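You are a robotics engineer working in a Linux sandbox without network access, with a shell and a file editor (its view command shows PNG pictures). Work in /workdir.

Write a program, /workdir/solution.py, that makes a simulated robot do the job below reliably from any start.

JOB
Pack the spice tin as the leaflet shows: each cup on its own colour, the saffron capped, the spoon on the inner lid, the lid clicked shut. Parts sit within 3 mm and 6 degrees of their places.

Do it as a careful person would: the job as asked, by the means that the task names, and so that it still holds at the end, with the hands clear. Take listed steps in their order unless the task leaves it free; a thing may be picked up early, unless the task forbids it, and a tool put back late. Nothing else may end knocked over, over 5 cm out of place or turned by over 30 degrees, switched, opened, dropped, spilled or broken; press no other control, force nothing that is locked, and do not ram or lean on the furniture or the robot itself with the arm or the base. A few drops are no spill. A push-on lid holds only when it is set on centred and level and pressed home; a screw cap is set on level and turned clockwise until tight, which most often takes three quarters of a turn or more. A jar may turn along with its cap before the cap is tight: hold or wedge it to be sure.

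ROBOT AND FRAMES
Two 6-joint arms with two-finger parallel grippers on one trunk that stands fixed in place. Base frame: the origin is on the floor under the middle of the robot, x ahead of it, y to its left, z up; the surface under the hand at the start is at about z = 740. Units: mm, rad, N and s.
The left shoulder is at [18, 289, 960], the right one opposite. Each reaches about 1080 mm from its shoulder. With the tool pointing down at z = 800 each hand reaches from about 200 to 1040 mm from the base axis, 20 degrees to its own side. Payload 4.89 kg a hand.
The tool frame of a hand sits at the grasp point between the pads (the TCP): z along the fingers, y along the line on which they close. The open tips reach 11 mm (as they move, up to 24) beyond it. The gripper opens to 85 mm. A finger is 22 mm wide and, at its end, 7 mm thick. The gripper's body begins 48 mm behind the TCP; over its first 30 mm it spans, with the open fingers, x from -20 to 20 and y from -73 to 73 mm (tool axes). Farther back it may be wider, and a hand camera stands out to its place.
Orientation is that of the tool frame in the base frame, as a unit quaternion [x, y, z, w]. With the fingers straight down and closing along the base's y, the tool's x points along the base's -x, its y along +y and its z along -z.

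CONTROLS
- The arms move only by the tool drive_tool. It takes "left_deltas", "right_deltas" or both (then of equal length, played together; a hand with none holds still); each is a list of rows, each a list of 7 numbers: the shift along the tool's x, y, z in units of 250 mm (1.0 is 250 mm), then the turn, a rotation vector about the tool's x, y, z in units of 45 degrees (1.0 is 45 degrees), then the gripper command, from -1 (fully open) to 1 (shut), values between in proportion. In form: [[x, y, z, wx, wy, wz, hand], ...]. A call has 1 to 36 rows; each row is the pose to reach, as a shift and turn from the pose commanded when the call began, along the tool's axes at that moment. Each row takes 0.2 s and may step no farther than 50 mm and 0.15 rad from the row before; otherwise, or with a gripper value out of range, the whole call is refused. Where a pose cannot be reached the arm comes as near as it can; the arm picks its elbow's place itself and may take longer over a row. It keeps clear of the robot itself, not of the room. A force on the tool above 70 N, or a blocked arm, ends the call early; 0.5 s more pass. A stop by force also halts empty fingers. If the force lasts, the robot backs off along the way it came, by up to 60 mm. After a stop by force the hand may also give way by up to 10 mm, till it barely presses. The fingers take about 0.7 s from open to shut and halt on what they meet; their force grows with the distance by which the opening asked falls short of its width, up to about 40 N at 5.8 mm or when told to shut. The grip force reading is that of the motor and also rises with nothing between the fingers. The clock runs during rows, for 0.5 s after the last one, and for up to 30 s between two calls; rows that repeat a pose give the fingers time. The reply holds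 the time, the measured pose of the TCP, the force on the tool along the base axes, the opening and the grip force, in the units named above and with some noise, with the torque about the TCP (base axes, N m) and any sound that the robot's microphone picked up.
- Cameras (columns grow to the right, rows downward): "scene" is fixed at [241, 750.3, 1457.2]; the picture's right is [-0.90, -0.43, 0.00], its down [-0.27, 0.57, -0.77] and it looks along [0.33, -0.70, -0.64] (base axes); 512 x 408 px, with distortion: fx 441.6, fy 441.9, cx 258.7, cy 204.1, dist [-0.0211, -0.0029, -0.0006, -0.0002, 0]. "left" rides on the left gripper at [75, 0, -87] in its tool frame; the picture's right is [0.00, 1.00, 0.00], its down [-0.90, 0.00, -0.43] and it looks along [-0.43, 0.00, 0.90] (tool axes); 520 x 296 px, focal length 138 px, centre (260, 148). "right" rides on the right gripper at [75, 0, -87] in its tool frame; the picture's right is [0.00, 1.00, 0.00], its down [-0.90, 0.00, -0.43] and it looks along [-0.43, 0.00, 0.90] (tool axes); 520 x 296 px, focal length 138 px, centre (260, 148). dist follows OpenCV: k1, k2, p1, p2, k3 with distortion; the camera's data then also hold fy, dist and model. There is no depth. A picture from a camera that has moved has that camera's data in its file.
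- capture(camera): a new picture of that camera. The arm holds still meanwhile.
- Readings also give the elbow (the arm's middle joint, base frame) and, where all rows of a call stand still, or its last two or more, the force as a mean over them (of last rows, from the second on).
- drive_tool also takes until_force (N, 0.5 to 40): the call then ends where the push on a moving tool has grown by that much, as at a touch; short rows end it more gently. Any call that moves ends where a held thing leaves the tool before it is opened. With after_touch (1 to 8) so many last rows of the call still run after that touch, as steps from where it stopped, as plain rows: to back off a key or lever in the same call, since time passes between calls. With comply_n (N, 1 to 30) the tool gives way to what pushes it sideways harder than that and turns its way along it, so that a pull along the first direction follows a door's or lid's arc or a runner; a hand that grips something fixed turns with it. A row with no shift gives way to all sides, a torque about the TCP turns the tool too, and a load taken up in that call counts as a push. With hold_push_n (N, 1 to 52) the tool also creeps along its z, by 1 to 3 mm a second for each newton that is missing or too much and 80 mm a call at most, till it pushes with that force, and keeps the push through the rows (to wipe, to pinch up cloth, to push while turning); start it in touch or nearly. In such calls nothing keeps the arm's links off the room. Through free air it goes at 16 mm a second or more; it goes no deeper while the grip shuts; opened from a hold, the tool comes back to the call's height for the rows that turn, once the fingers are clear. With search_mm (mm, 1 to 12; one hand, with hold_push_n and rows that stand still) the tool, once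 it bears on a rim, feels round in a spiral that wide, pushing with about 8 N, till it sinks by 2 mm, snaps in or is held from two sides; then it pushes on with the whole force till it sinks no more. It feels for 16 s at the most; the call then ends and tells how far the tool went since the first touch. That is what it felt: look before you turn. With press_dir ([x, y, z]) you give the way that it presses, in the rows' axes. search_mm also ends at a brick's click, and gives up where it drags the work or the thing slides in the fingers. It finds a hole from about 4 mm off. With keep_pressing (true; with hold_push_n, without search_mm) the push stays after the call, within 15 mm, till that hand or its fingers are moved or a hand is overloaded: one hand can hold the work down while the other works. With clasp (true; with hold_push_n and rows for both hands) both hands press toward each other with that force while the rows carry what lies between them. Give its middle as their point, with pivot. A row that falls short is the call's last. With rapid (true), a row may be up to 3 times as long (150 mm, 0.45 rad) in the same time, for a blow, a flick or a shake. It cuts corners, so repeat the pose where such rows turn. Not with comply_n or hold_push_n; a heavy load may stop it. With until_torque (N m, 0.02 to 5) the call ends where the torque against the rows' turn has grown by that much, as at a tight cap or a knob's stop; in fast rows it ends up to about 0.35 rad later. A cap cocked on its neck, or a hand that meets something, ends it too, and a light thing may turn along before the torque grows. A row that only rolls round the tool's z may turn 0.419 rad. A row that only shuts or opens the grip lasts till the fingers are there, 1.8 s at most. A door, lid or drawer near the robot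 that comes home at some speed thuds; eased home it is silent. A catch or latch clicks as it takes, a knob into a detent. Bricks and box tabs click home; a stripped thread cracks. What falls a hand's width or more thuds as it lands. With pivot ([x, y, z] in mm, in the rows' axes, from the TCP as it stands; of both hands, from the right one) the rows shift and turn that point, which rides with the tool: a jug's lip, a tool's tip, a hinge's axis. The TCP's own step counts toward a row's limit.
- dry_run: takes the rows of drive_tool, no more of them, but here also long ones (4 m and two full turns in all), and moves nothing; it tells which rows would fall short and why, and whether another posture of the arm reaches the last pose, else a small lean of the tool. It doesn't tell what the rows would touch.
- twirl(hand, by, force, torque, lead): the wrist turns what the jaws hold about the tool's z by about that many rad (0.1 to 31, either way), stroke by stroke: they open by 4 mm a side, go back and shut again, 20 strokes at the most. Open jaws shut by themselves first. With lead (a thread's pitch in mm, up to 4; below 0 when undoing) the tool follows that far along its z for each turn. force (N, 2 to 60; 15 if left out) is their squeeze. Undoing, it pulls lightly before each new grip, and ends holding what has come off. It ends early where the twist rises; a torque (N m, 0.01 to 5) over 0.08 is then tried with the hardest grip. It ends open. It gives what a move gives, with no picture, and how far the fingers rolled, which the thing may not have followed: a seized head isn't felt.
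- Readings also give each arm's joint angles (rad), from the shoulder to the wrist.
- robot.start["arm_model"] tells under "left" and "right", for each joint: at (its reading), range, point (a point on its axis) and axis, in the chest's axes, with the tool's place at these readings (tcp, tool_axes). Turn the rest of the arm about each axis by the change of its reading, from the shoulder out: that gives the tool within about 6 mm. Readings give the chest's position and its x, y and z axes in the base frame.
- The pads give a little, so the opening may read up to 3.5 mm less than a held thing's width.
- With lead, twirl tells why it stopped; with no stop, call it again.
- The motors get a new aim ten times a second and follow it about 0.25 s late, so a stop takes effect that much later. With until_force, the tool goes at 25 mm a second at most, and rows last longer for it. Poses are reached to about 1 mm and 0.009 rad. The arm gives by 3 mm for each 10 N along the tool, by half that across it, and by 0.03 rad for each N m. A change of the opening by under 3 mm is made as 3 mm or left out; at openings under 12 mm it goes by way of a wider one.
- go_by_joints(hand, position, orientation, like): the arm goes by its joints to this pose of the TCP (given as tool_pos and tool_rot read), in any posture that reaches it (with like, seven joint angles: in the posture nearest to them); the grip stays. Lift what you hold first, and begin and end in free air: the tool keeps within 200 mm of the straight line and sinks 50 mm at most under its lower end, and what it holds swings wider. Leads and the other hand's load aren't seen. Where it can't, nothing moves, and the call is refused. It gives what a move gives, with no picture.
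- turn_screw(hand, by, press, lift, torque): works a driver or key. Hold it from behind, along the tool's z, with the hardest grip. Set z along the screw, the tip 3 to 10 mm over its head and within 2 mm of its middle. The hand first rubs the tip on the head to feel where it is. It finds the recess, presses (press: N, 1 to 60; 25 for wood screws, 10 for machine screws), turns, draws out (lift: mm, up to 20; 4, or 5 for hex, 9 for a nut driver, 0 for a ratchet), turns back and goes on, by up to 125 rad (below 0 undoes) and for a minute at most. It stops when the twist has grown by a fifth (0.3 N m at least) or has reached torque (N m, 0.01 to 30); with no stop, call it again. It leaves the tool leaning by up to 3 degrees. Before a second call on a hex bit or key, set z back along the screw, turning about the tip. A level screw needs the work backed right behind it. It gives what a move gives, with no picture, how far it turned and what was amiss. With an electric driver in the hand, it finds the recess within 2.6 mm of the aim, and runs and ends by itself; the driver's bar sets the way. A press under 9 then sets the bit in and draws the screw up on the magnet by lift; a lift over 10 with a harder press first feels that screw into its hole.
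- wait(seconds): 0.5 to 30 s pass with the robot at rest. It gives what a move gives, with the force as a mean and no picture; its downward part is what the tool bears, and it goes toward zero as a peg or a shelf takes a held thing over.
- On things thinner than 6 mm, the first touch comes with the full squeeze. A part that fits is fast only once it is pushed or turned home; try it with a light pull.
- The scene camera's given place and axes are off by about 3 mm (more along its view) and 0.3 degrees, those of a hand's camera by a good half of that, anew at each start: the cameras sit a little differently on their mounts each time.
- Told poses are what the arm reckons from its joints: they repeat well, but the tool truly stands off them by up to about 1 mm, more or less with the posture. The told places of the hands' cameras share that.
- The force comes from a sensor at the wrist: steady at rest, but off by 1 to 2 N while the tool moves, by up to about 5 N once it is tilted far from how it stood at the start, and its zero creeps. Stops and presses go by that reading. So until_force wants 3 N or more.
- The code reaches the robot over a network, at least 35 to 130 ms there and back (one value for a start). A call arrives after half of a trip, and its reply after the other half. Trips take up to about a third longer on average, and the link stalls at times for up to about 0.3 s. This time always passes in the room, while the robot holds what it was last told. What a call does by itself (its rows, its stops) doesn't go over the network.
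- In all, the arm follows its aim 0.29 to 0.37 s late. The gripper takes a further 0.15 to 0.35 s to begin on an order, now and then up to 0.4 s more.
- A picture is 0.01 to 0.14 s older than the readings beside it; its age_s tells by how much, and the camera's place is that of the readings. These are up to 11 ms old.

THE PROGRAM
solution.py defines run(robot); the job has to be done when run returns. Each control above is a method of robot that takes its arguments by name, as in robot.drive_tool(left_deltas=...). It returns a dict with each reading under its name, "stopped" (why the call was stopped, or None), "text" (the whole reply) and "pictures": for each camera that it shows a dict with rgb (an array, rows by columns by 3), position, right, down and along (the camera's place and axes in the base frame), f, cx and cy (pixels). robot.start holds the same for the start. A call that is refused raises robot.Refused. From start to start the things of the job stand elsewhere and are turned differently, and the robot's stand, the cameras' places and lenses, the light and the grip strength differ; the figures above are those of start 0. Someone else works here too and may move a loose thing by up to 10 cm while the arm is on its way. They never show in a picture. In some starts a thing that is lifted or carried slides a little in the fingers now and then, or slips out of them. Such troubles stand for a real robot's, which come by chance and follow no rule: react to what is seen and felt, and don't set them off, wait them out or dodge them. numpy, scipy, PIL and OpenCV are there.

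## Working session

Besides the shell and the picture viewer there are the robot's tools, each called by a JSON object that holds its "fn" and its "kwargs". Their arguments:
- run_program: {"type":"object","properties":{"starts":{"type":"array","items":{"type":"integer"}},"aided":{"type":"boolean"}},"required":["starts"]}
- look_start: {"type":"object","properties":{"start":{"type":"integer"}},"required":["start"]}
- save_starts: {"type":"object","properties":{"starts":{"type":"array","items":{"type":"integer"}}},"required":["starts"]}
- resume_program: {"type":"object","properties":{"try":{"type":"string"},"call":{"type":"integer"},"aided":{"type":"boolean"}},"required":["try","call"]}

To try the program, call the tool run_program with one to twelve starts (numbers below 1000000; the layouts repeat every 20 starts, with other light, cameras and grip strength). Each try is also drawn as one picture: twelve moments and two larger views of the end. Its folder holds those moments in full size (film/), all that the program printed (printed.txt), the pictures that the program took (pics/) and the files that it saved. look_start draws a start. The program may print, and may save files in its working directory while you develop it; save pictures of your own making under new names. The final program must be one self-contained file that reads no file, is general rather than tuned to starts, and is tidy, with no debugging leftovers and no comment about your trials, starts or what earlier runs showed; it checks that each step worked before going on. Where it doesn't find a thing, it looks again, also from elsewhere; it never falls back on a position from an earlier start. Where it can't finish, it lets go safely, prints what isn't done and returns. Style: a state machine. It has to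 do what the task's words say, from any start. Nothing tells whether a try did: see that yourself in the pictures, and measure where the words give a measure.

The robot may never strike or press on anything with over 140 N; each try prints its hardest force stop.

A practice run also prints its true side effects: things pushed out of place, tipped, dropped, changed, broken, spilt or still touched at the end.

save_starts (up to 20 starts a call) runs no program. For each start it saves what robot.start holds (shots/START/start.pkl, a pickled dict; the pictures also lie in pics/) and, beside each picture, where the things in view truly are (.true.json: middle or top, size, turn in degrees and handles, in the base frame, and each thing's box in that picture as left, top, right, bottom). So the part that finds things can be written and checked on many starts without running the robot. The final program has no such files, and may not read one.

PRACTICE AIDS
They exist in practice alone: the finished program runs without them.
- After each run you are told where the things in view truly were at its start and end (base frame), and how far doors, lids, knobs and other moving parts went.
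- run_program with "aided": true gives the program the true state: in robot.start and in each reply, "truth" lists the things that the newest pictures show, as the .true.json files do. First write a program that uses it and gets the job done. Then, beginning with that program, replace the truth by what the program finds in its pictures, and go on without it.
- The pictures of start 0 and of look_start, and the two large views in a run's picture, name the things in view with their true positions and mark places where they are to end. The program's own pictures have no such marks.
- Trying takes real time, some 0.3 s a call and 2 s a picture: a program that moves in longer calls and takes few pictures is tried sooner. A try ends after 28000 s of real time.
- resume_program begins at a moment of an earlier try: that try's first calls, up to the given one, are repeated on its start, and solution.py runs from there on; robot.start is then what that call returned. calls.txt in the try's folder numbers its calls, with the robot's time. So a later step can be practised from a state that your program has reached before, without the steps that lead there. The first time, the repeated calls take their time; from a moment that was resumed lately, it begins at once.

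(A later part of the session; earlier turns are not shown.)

View /workdir/tmp/a.png

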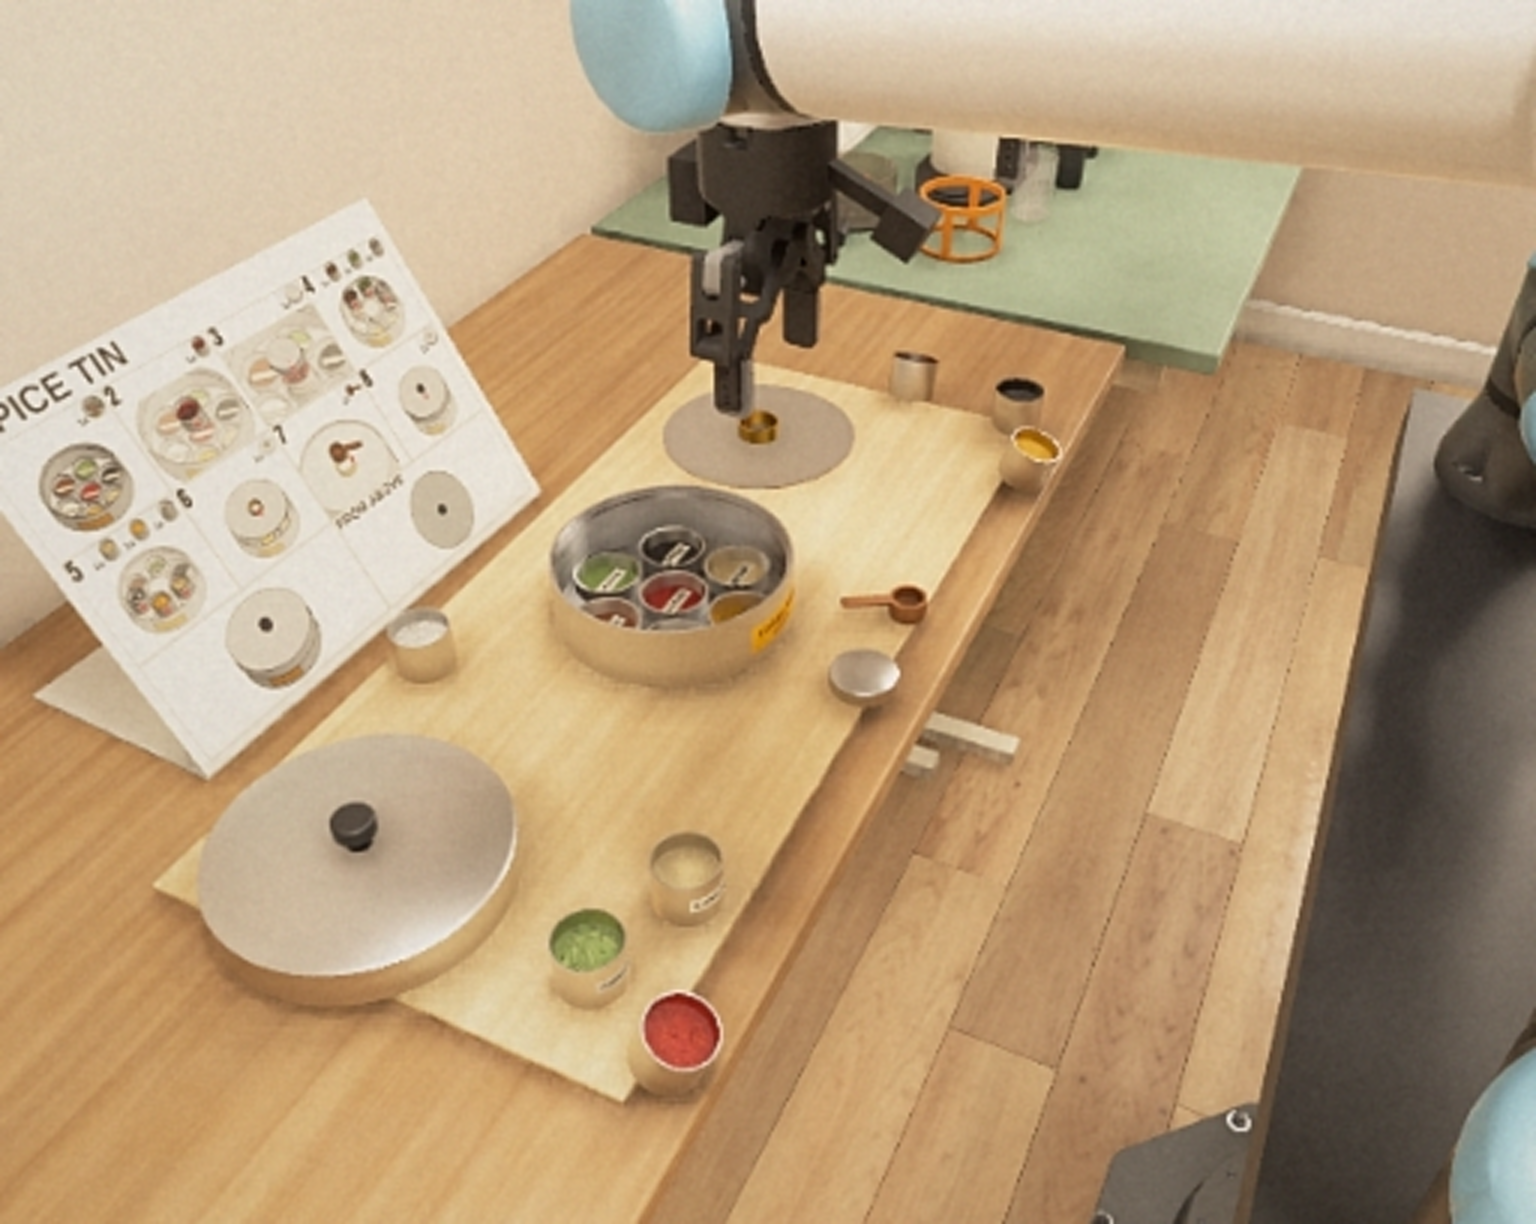

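View /workdir/tmp/b.png

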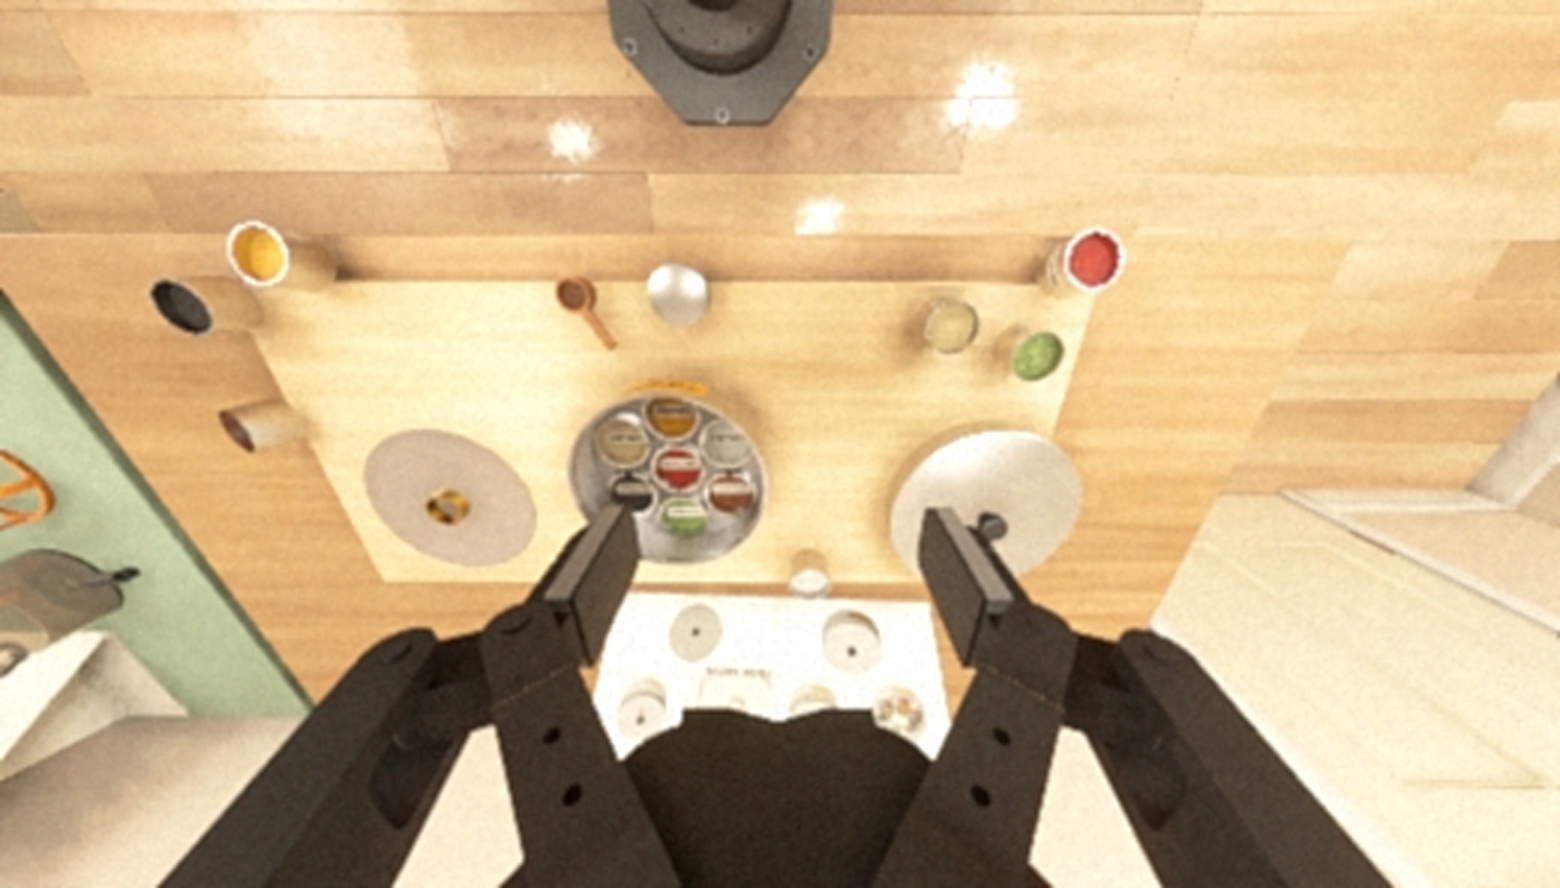

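```bash
cd /workdir; python3 - <<'E'
import cv2,numpy as np
for name,cam in [('m_scene','scene'),('m_left','left'),('m_right','right')]:
    ims=[]
    for s in range(20):
        im=cv2.imread(f'shots/{s}/pics/000_{cam}.png')
        print(s,cam,im.shape) if cam=='scene' else None
        im=cv2.resize(im,(512,408) if cam=='scene' else (520,296))
        cv2.putText(im,str(s),(5,20),0,0.7,(255,0,255),2)
        ims.append(im)
    cv2.imwrite(f'tmp/{name}.png',np.vstack([np.hstack(ims[i*4:i*4+4]) for i in range(5)]))
E
```

```text
0 scene (408, 512, 3)
1 scene (408, 512, 3)
2 scene (408, 512, 3)
3 scene (408, 512, 3)
4 scene (408, 512, 3)
5 scene (408, 512, 3)
6 scene (408, 512, 3)
7 scene (408, 512, 3)
8 scene (408, 512, 3)
9 scene (408, 512, 3)
10 scene (408, 512, 3)
11 scene (408, 512, 3)
12 scene (408, 512, 3)
13 scene (408, 512, 3)
14 scene (408, 512, 3)
15 scene (408, 512, 3)
16 scene (408, 512, 3)
17 scene (408, 512, 3)
18 scene (408, 512, 3)
19 scene (408, 512, 3)
```

View /workdir/tmp/m_scene.png

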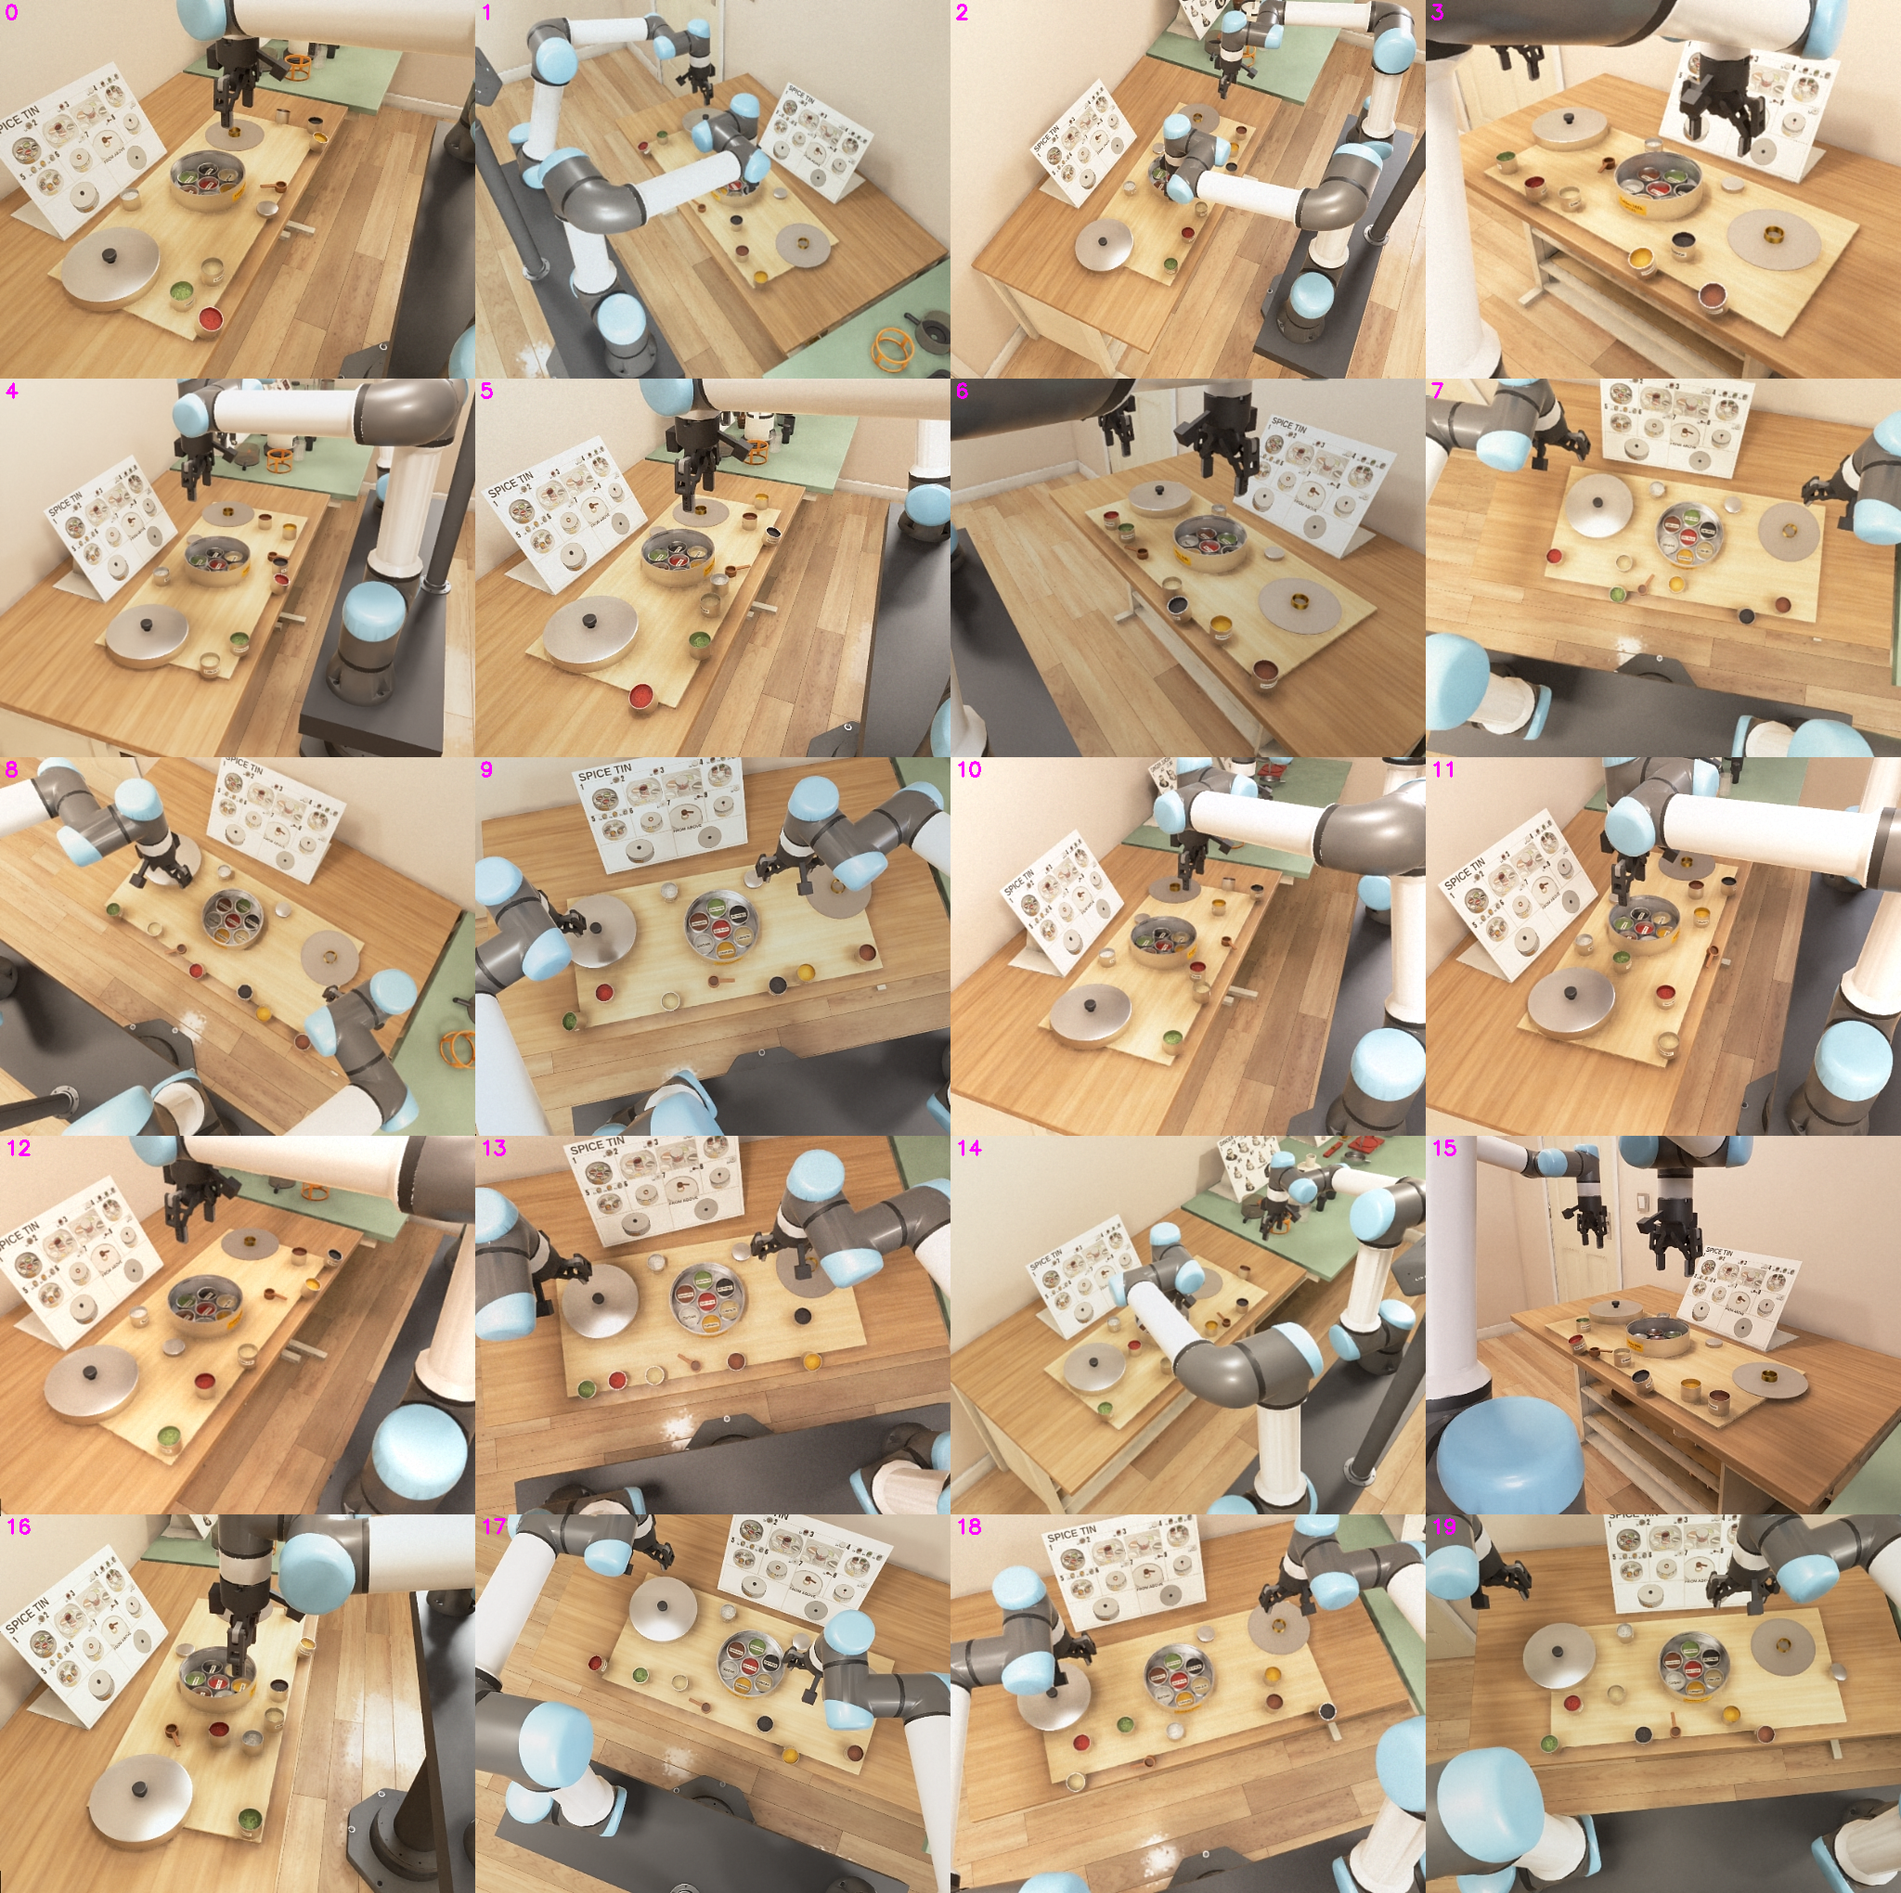

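View /workdir/tmp/m_left.png

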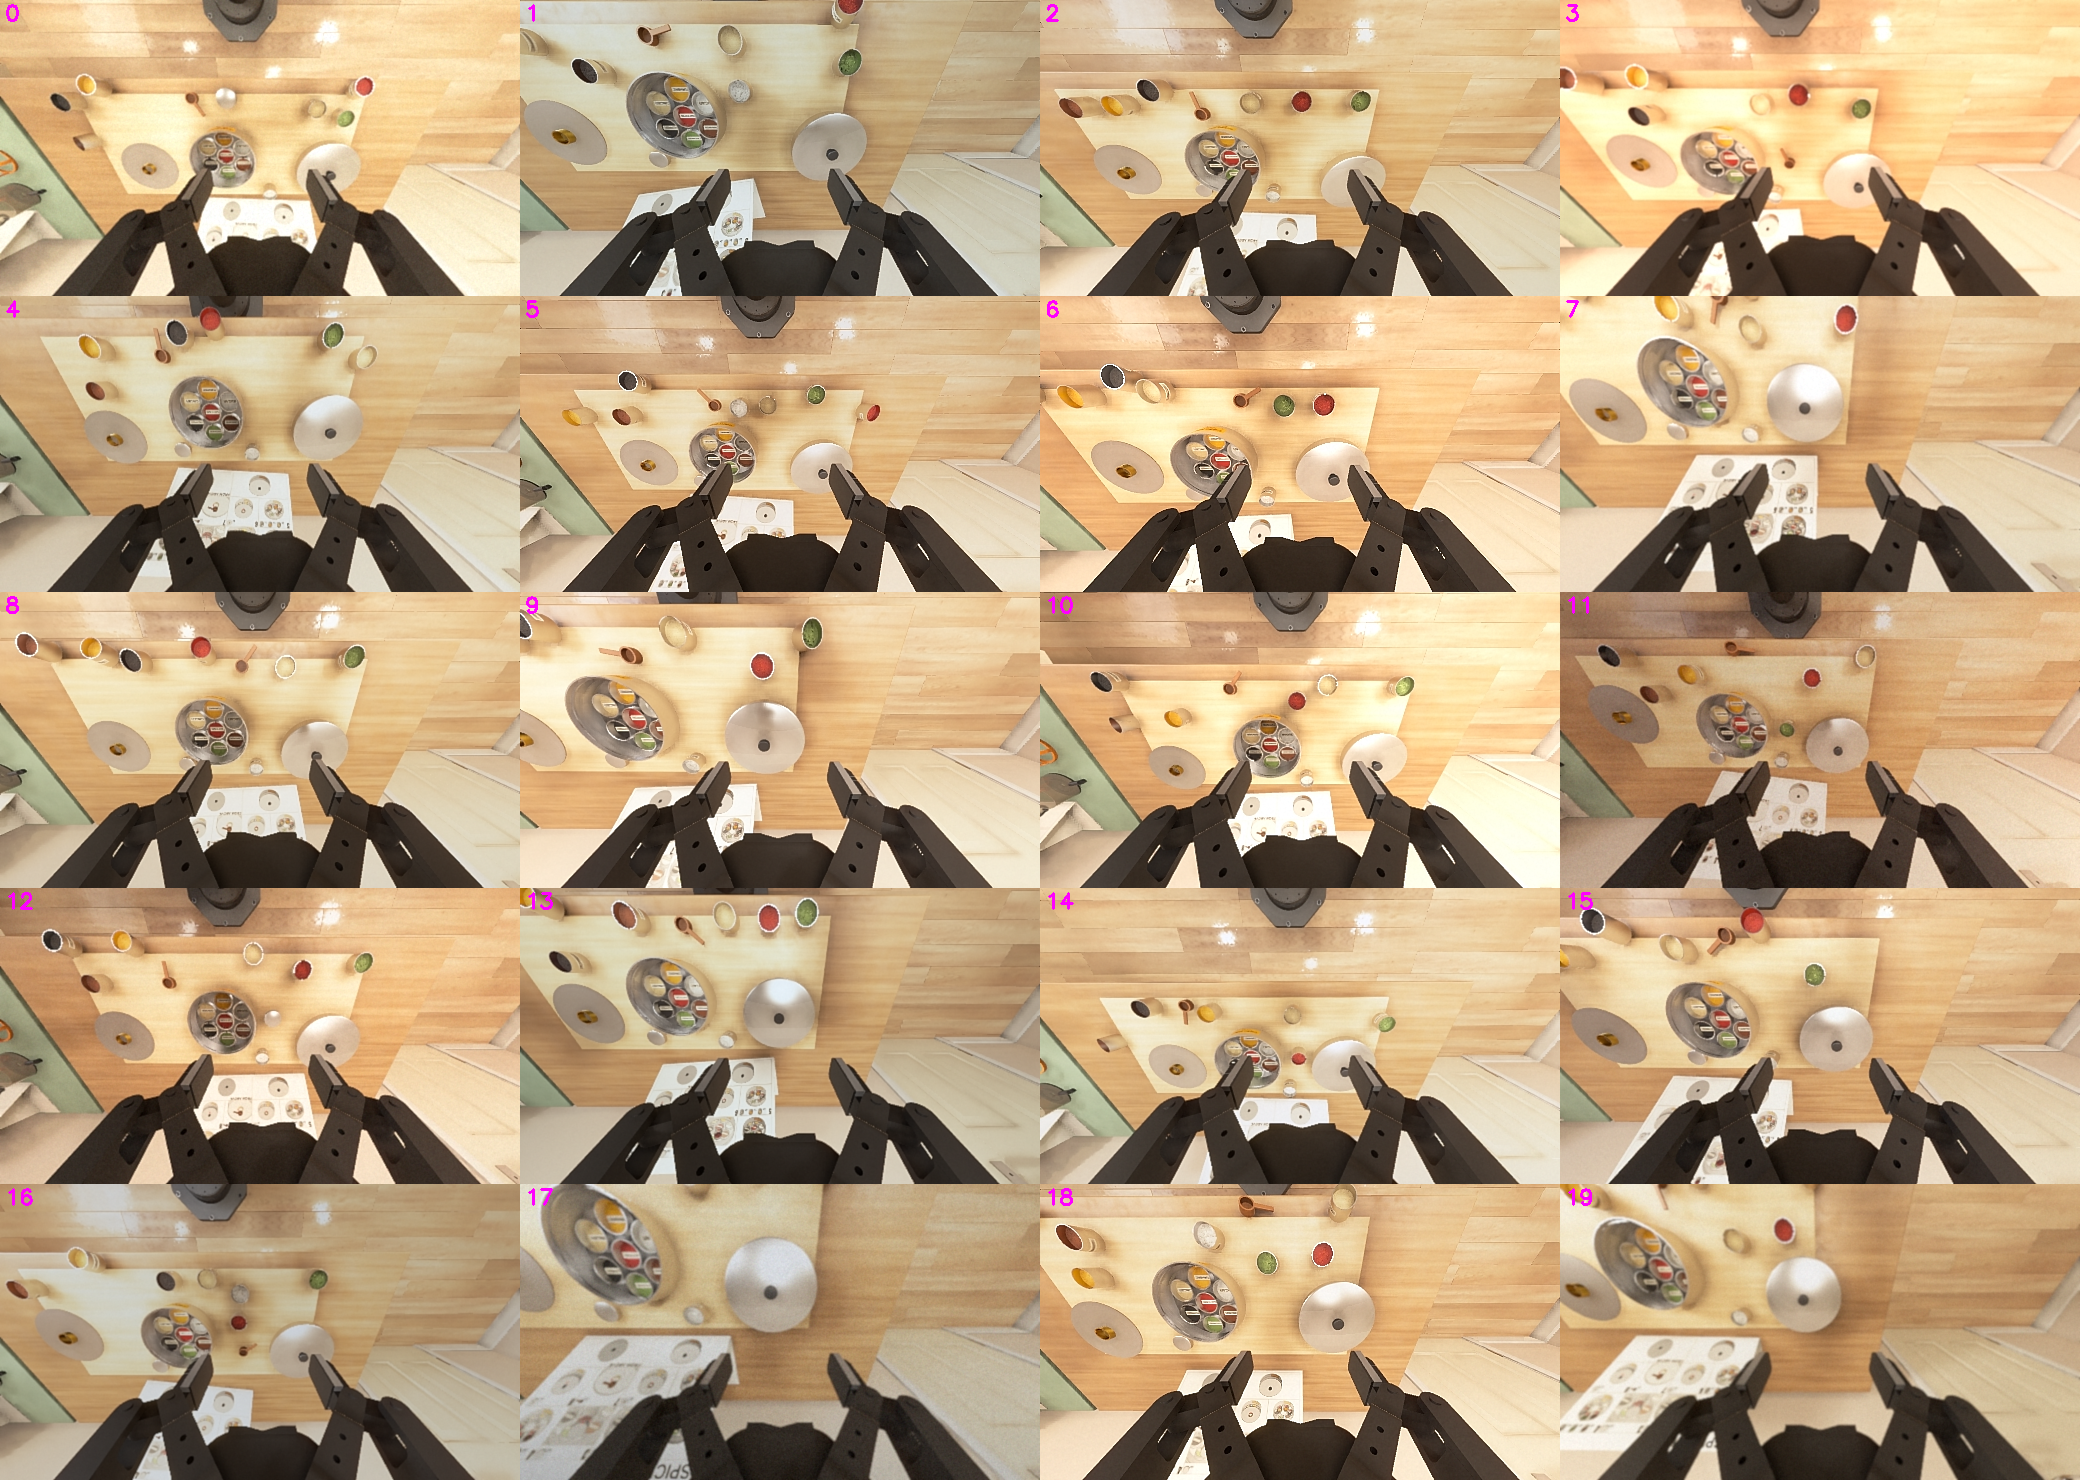

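```bash
cd /workdir; cat > tmp/base.py <<'E'
import numpy as np, cv2, pickle, os, time
from scipy.spatial.transform import Rotation as Rot
def Rz(a): return Rot.from_euler('z',a,degrees=True).as_matrix()
def Ry(a): return Rot.from_euler('y',a,degrees=True).as_matrix()
def Rx(a): return Rot.from_euler('x',a,degrees=True).as_matrix()
DOWN=np.diag([-1.,1,-1])
CAM=np.array([75.,0,-87])
class Arm:
    def __init__(s,robot,name):
        s.robot=robot; s.name=name; s.g=-1.0; s.read(robot.start); s.cp=s.p.copy(); s.cR=s.R.copy()
    def read(s,r):
        s.r=r; n=s.name
        s.p=np.array(r[n+'_tool_pos'],float); s.R=Rot.from_quat(r[n+'_tool_rot']).as_matrix()
        s.f=np.array(r[n+'_ft_force'],float); s.gap=r[n+'_finger_gap']
    def rows(s,p,R,g=None,step=40,astep=0.13,n=None):
        d=s.cR.T@(np.array(p,float)-s.cp); w=Rot.from_matrix(s.cR.T@R).as_rotvec()
        n=n or max(1,int(np.ceil(max(np.linalg.norm(d)/step,np.linalg.norm(w)/astep))))
        g=s.g if g is None else g
        return [list(d*k/n/250)+list(w*k/n/(np.pi/4))+[g] for k in range(1,n+1)]
    def move(s,p,R=None,g=None,step=40,astep=0.13,hold=0,**kw):
        R=s.cR if R is None else R
        rows=s.rows(p,R,g,step,astep)
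        if len(rows)+hold>36:
            mid=Rot.from_matrix(s.cR)*Rot.from_rotvec(Rot.from_matrix(s.cR.T@R).as_rotvec()/2)
            s.move((s.cp+np.array(p))/2,mid.as_matrix(),g,step,astep,**kw); return s.move(p,R,g,step,astep,hold,**kw)
        rows+= [rows[-1]]*hold
        r=s.robot.drive_tool(**{s.name+'_deltas':[[float(v) for v in x] for x in rows]},**kw)
        if g is not None: s.g=g
        s.read(r)
        if r['stopped'] or kw or np.linalg.norm(s.p-p)>5: s.cp=s.p.copy(); s.cR=s.R.copy()
        else: s.cp=np.array(p,float); s.cR=R.copy()
        return r
    def grip(s,gap):
        return s.move(s.cp,g=float(np.clip(1-2*gap/85,-1,1)),hold=3)
    def shot(s):
        return s.robot.capture(camera=s.name)
def truth(r):
    t=r.get('truth')
    return t
E
cat tmp/base.py > solution.py; cat >> solution.py <<'E'
def run(robot):
    print(os.getcwd(), os.listdir('.'))
    print(robot.start.get('truth'))
    L=Arm(robot,'left'); R=Arm(robot,'right')
    r=R.move([450,-450,1050],DOWN)
    print(r['text']); print(r.keys(), r['pictures'].keys())
    # leaflet
    c=np.array([863,98,873.])
    for dy,dz,dist in [(0,0,230),(110,50,150),(0,50,150),(-110,50,150),(-110,-10,150),(0,-10,150),(110,-10,150),(0,-70,160)]:
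        Rr=Rz(-4)@Ry(-30)@DOWN
        along=Rr@np.array([-0.43,0,0.903])
        tgt=c+np.array([dz*0.6-15,dy,dz])
        cam=tgt-along*dist
        r=L.move(cam-Rr@CAM,Rr); print(r['stopped'],L.p,L.f)
        r=L.shot()
    print(r['text']); print(r.keys())
    L.move([500,100,950],DOWN)
    def top(A,x,y,z,h,yaw=0,pitch=25.5):
        Rr=Rz(yaw)@Ry(pitch)@DOWN
        along=Rr@np.array([-0.43,0,0.903])
        cam=np.array([x,y,z])-along*h
        r=A.move(cam-Rr@CAM,Rr); print(r['stopped'],A.p,A.f)
        A.shot()
    top(L,540,60,808,140)
    top(L,540,60,760,150,pitch=0)
    L.move([500,200,950],DOWN)
    top(L,593,412,808,140,pitch=0)
    top(L,401,463,790,130,pitch=0)
    L.move([450,400,1000],DOWN)
    R.move([500,-276,950],DOWN)
    top(R,631,-276,760,130,pitch=0)
    top(R,631,-276,760,140)
    R.move([500,-200,950],DOWN)
    R.move([670,-60,900],DOWN)
    top(R,670,-60,760,160,pitch=0)
    R.move([375,-44,900],DOWN)
    top(R,375,-44,760,160,pitch=0)
E
```

```text
(no output)
```

{"fn": "run_program", "kwargs": {"starts": [4], "aided": true}}

```text
start 4: the program ran to its end; ended at 43 s after 40 calls; force stops 0; side effects: none; picture: runs/002_start4/film.png
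truly, at the start (base frame, mm): turmeric cup middle [380.0, -194.0, 770.0], turned -23.0 degrees; ginger cup middle [401.0, 463.0, 770.0], turned -142.0 degrees; pepper cup middle [354.0, 17.0, 770.0], turned -106.0 degrees; cardamom cup middle [359.0, 373.0, 770.0], turned -147.0 degrees; cinnamon cup middle [477.0, -230.0, 770.0], turned 44.0 degrees; sugar cup middle [670.0, 180.0, 770.0], turned -83.0 degrees; saffron cup middle [334.0, 95.0, 766.0], turned -33.0 degrees; flat inner lid middle [631.0, -276.0, 758.0], turned 95.0 degrees; spice spoon middle [375.0, -44.0, 760.0], turned 177.0 degrees; small cup lid middle [670.0, -60.0, 756.0], turned 90.0 degrees; spice tin lid middle [593.0, 412.0, 779.0], turned 35.0 degrees; spice tin middle [540.0, 60.0, 779.0], turned -90.0 degrees; spice board middle [535.0, 60.0, 745.0], turned -90.0 degrees; spice tin leaflet middle [863.0, 98.0, 873.0], turned -94.0 degrees
truly, at the end (base frame, mm): turmeric cup middle [380.0, -194.0, 770.0], turned -23.0 degrees; ginger cup middle [401.0, 463.0, 770.0], turned -142.0 degrees; pepper cup middle [354.0, 17.0, 770.0], turned -106.0 degrees; cardamom cup middle [359.0, 373.0, 770.0], turned -147.0 degrees; cinnamon cup middle [477.0, -230.0, 770.0], turned 44.0 degrees; sugar cup middle [670.0, 180.0, 770.0], turned -83.0 degrees; saffron cup middle [334.0, 95.0, 766.0], turned -33.0 degrees; flat inner lid middle [631.0, -276.0, 758.0], turned 95.0 degrees; spice spoon middle [375.0, -44.0, 760.0], turned 177.0 degrees; spice tin lid middle [593.0, 412.0, 779.0], turned 35.0 degrees; spice tin middle [540.0, 60.0, 779.0], turned -90.0 degrees; spice board middle [535.0, 60.0, 745.0], turned -90.0 degrees
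0, 412.0, 779.0], 'size': [207.0, 207.0, 58.0], 'yaw': 35.0, 'tilt': 0, 'foot_top_z': [750.0, 808.0]}, {'name': 'spice tin', 'centre': [540.0, 60.0, 779.0], 'size': [200.0, 200.0, 58.0], 'yaw': -90.0, 'tilt': 0, 'foot_top_z': [750.0, 808.0]}, {'name': 'spice board', 'centre': [535.0, 60.0, 745.0], 'size': [820.0, 370.0, 10.0], 'yaw': -90.0, 'tilt': 0, 'foot_top_z': [740.0, 750.0]}, {'name': 'spice tin leaflet', 'centre': [863.0, 98.0, 873.0], 'size': [420.0, 193.0, 265.0], 'yaw': -94.0, 'tilt': 0, 'foot_top_z': [740.0, 1005.0]}]
t: 1.9
left_tool_pos: [521.7, 204.6, 1090.4]
left_tool_rot: [0.0, 1.0, 0.0, 0.0]
left_ft_force: [0.2, 0.0, -0.1]
left_wrist_torque: [-0.01, 0.02, -0.01]
left_finger_gap: 85.2
left_grip_force: 0.0
left_joint angles: [0.169, 0.007, 0.0, 1.698, 1.705, 1.571, 0.169]
left_elbow: [62.0, 412.8, 1385.0]
right_tool_pos: [449.7, -449.3, 1049.9]
right_tool_rot: [-0.001, 1.0, 0.001, 0.002]
right_ft_force: [0.2, 0.3, 0.3]
right_wrist_torque: [-0.04, 0.05, 0.01]
right_finger_gap: 85.2
right_grip_force: 0.0
right_joint angles: [-0.428, -0.283, 0.0, 2.049, 1.77, 1.567, -0.428]
right_elbow: [-44.9, -365.0, 1368.1]
right joints allow a turn about the tool's z of: [3.491, -2.618]
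chest position: [-0.2, -0.1, 959.7]
chest axes: [[1.0, -0.0001, 0.0], [0.0001, 1.0, 0.0], [0.0, 0.0, 1.0]]
dict_keys(['stopped', 'text', 't', 'left_tool_pos', 'left_tool_rot', 'left_ft_force', 'left_wrist_torque', 'left_finger_gap', 'left_grip_force', 'left_joint angles', 'left_elbow', 'right_tool_pos', 'right_tool_rot', 'right_ft_force', 'right_wrist_torque', 'right_finger_gap', 'right_grip_force', 'right_joint angles', 'right_elbow', "right joints allow a turn about the tool's z of", 'chest position', 'chest axes', 'truth', 'pictures']) dict_keys([])
None [767.5 104.1 966. ] [-0.1  0.  -0.7]
None [863.3 208.9 970.4] [ 0.  -0.4 -0.4]
None [863.3  99.  970.4] [ 0.5  0.  -0.2]
None [862.8 -11.1 970. ] [ 0.  -0.1 -0.1]
None [826.4 -10.7 911. ] [ 0.2 -0.3  0.1]
None [826.7  98.3 910.5] [ 0.  -0.2 -0.1]
None [826.8 209.  910.5] [ 0.3 -0.1 -0.3]
None [782.9 100.1 856. ] [ 0.1 -0.4 -0.3]
taken
dict_keys(['stopped', 'text', 'taken', 'truth', 'pictures'])
None [570.6  59.9 837. ] [-0.3  0.9  0.3]
None [550.9  60.  807.9] [0.2 0.1 0.5]
None [608.4 412.1 847.2] [-0.2  0.   0. ]
None [420.  462.7 820. ] [0.2 0.  0.4]
None [ 650.1 -276.   790.6] [-0.1  0.1  0. ]
None [ 660.7 -276.1  789.2] [ 0.7 -0.8 -1.2]
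None [676.6 -60.8 817.6] [0.1 0.2 0.6]
None [381.6 -44.  817.3] [-0.2  0.2  0.6]
```

```bash
cd /workdir; ls runs/002_start4 runs/002_start4/pics; head -c 600 runs/002_start4/printed.txt; cat runs/002_start4/calls.txt | head; python3 - <<'E'
import cv2,glob,numpy as np
fs=sorted(glob.glob('runs/002_start4/pics/*.png')); print(fs)
E
```

```text
runs/002_start4:
calls.txt
film
film.png
pics
printed.txt
solution.py

runs/002_start4/pics:
000_left.json
000_left.png
000_right.json
000_right.png
000_scene.json
000_scene.png
003_left.json
003_left.png
006_left.json
006_left.png
008_left.json
008_left.png
010_left.json
010_left.png
012_left.json
012_left.png
015_left.json
015_left.png
017_left.json
017_left.png
019_left.json
019_left.png
023_left.json
023_left.png
025_left.json
025_left.png
029_left.json
029_left.png
031_left.json
031_left.png
036_right.json
036_right.png
039_right.json
039_right.png
044_right.json
044_right.png
047_right.json
047_right.png
/workdir/runs/002_start4 ['.link', 'solution.py', 'printed.txt', 'pics']
[{'name': 'turmeric cup', 'centre': [380.0, -194.0, 770.0], 'size': [48.0, 48.0, 40.0], 'yaw': -23.0, 'tilt': 0, 'foot_top_z': [750.0, 790.0]}, {'name': 'ginger cup', 'centre': [401.0, 463.0, 770.0], 'size': [48.0, 48.0, 40.0], 'yaw': -142.0, 'tilt': 0, 'foot_top_z': [750.0, 790.0]}, {'name': 'pepper cup', 'centre': [354.0, 17.0, 770.0], 'size': [48.0, 48.0, 40.0], 'yaw': -106.0, 'tilt': 0, 'foot_top_z': [750.0, 790.0]}, {'name': 'cardamom cup', 'centre': [359.0, 373.0, 770.0], 'size': [48.0, 48.0, 40.0], 'yaw': -147.0, '1 1.9 s drive_tool
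2 4.3 s drive_tool
3 4.4 s capture
4 5.9 s drive_tool
5 6.0 s capture
6 7.5 s drive_tool
7 7.5 s capture
8 8.9 s drive_tool
9 9.0 s capture
10 10.1 s drive_tool
['runs/002_start4/pics/000_left.png', 'runs/002_start4/pics/000_right.png', 'runs/002_start4/pics/000_scene.png', 'runs/002_start4/pics/003_left.png', 'runs/002_start4/pics/006_left.png', 'runs/002_start4/pics/008_left.png', 'runs/002_start4/pics/010_left.png', 'runs/002_start4/pics/012_left.png', 'runs/002_start4/pics/015_left.png', 'runs/002_start4/pics/017_left.png', 'runs/002_start4/pics/019_left.png', 'runs/002_start4/pics/023_left.png', 'runs/002_start4/pics/025_left.png', 'runs/002_start4/pics/029_left.png', 'runs/002_start4/pics/031_left.png', 'runs/002_start4/pics/036_right.png', 'runs/002_start4/pics/039_right.png', 'runs/002_start4/pics/044_right.png', 'runs/002_start4/pics/047_right.png']
```

```bash
cd /workdir; python3 - <<'E'
import cv2,glob,numpy as np
d='runs/002_start4/pics/'
def g(n): return cv2.resize(cv2.imread(d+n+'.png')[::-1,::-1][60:296,110:410],None,fx=3,fy=3,interpolation=cv2.INTER_CUBIC)
cv2.imwrite('tmp/a.png',np.vstack([np.hstack([g('003_left'),g('008_left')]),np.hstack([g('015_left'),g('012_left')])]))
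E
```

```text
(no output)
```

View /workdir/tmp/a.png

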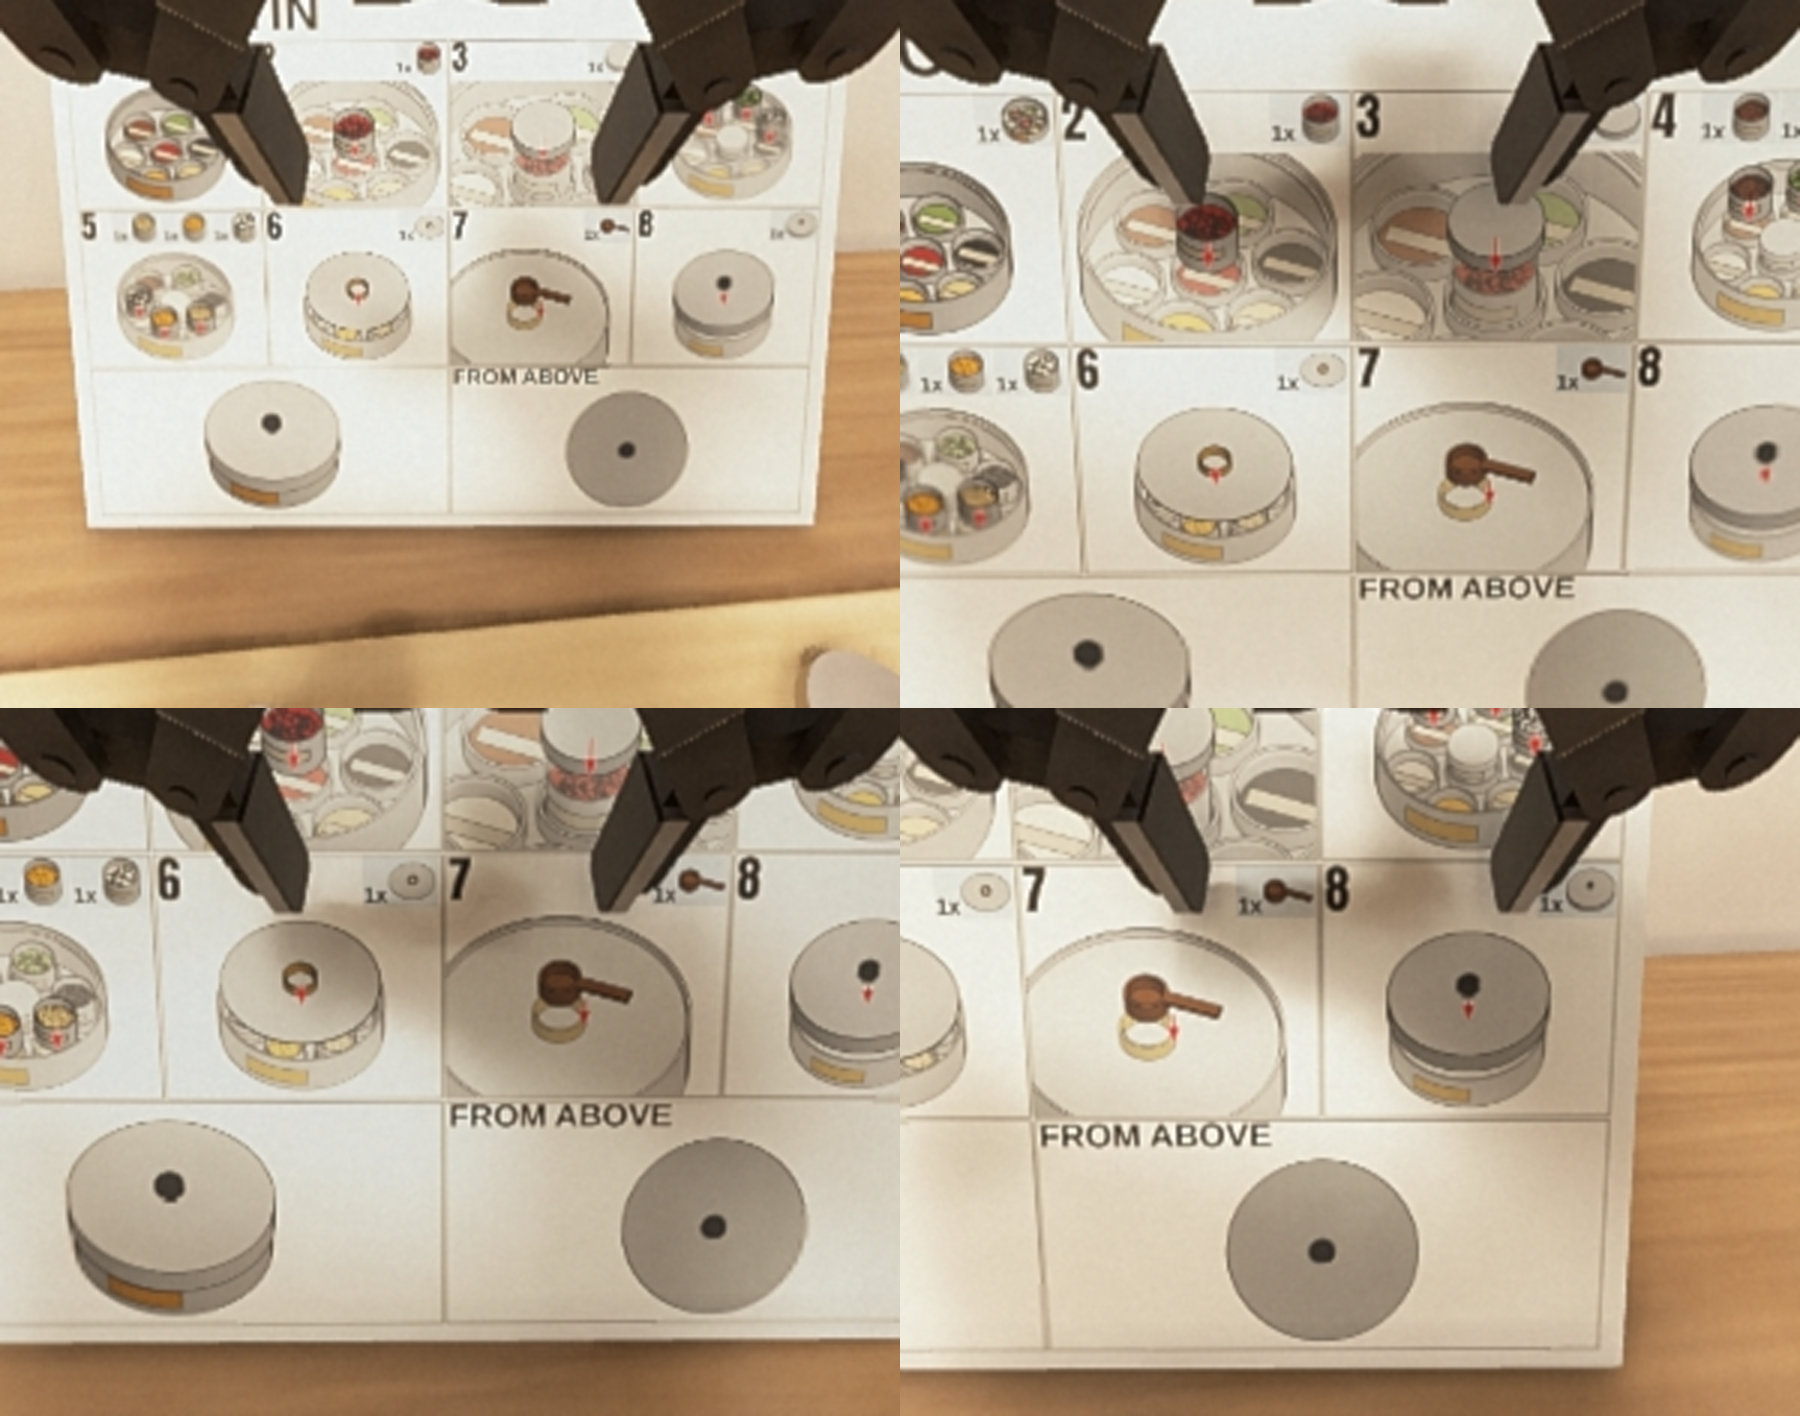

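```bash
cd /workdir; python3 - <<'E'
import cv2,glob,numpy as np
d='runs/002_start4/pics/'
def g(n,y0=90,y1=220): return cv2.resize(cv2.imread(d+n+'.png')[::-1,::-1][y0:y1,150:370],None,fx=4,fy=4,interpolation=cv2.INTER_CUBIC)
cv2.imwrite('tmp/a.png',np.hstack([g('006_left',80,230),g('010_left',80,230)]))
def g(n): return cv2.resize(cv2.imread(d+n+'.png')[10:270,120:400],None,fx=2,fy=2,interpolation=cv2.INTER_CUBIC)
cv2.imwrite('tmp/b.png',np.vstack([np.hstack([g('023_left'),g('025_left'),g('029_left'),g('031_left')]),np.hstack([g('036_right'),g('039_right'),g('044_right'),g('047_right')])]))
E
```

```text
(no output)
```

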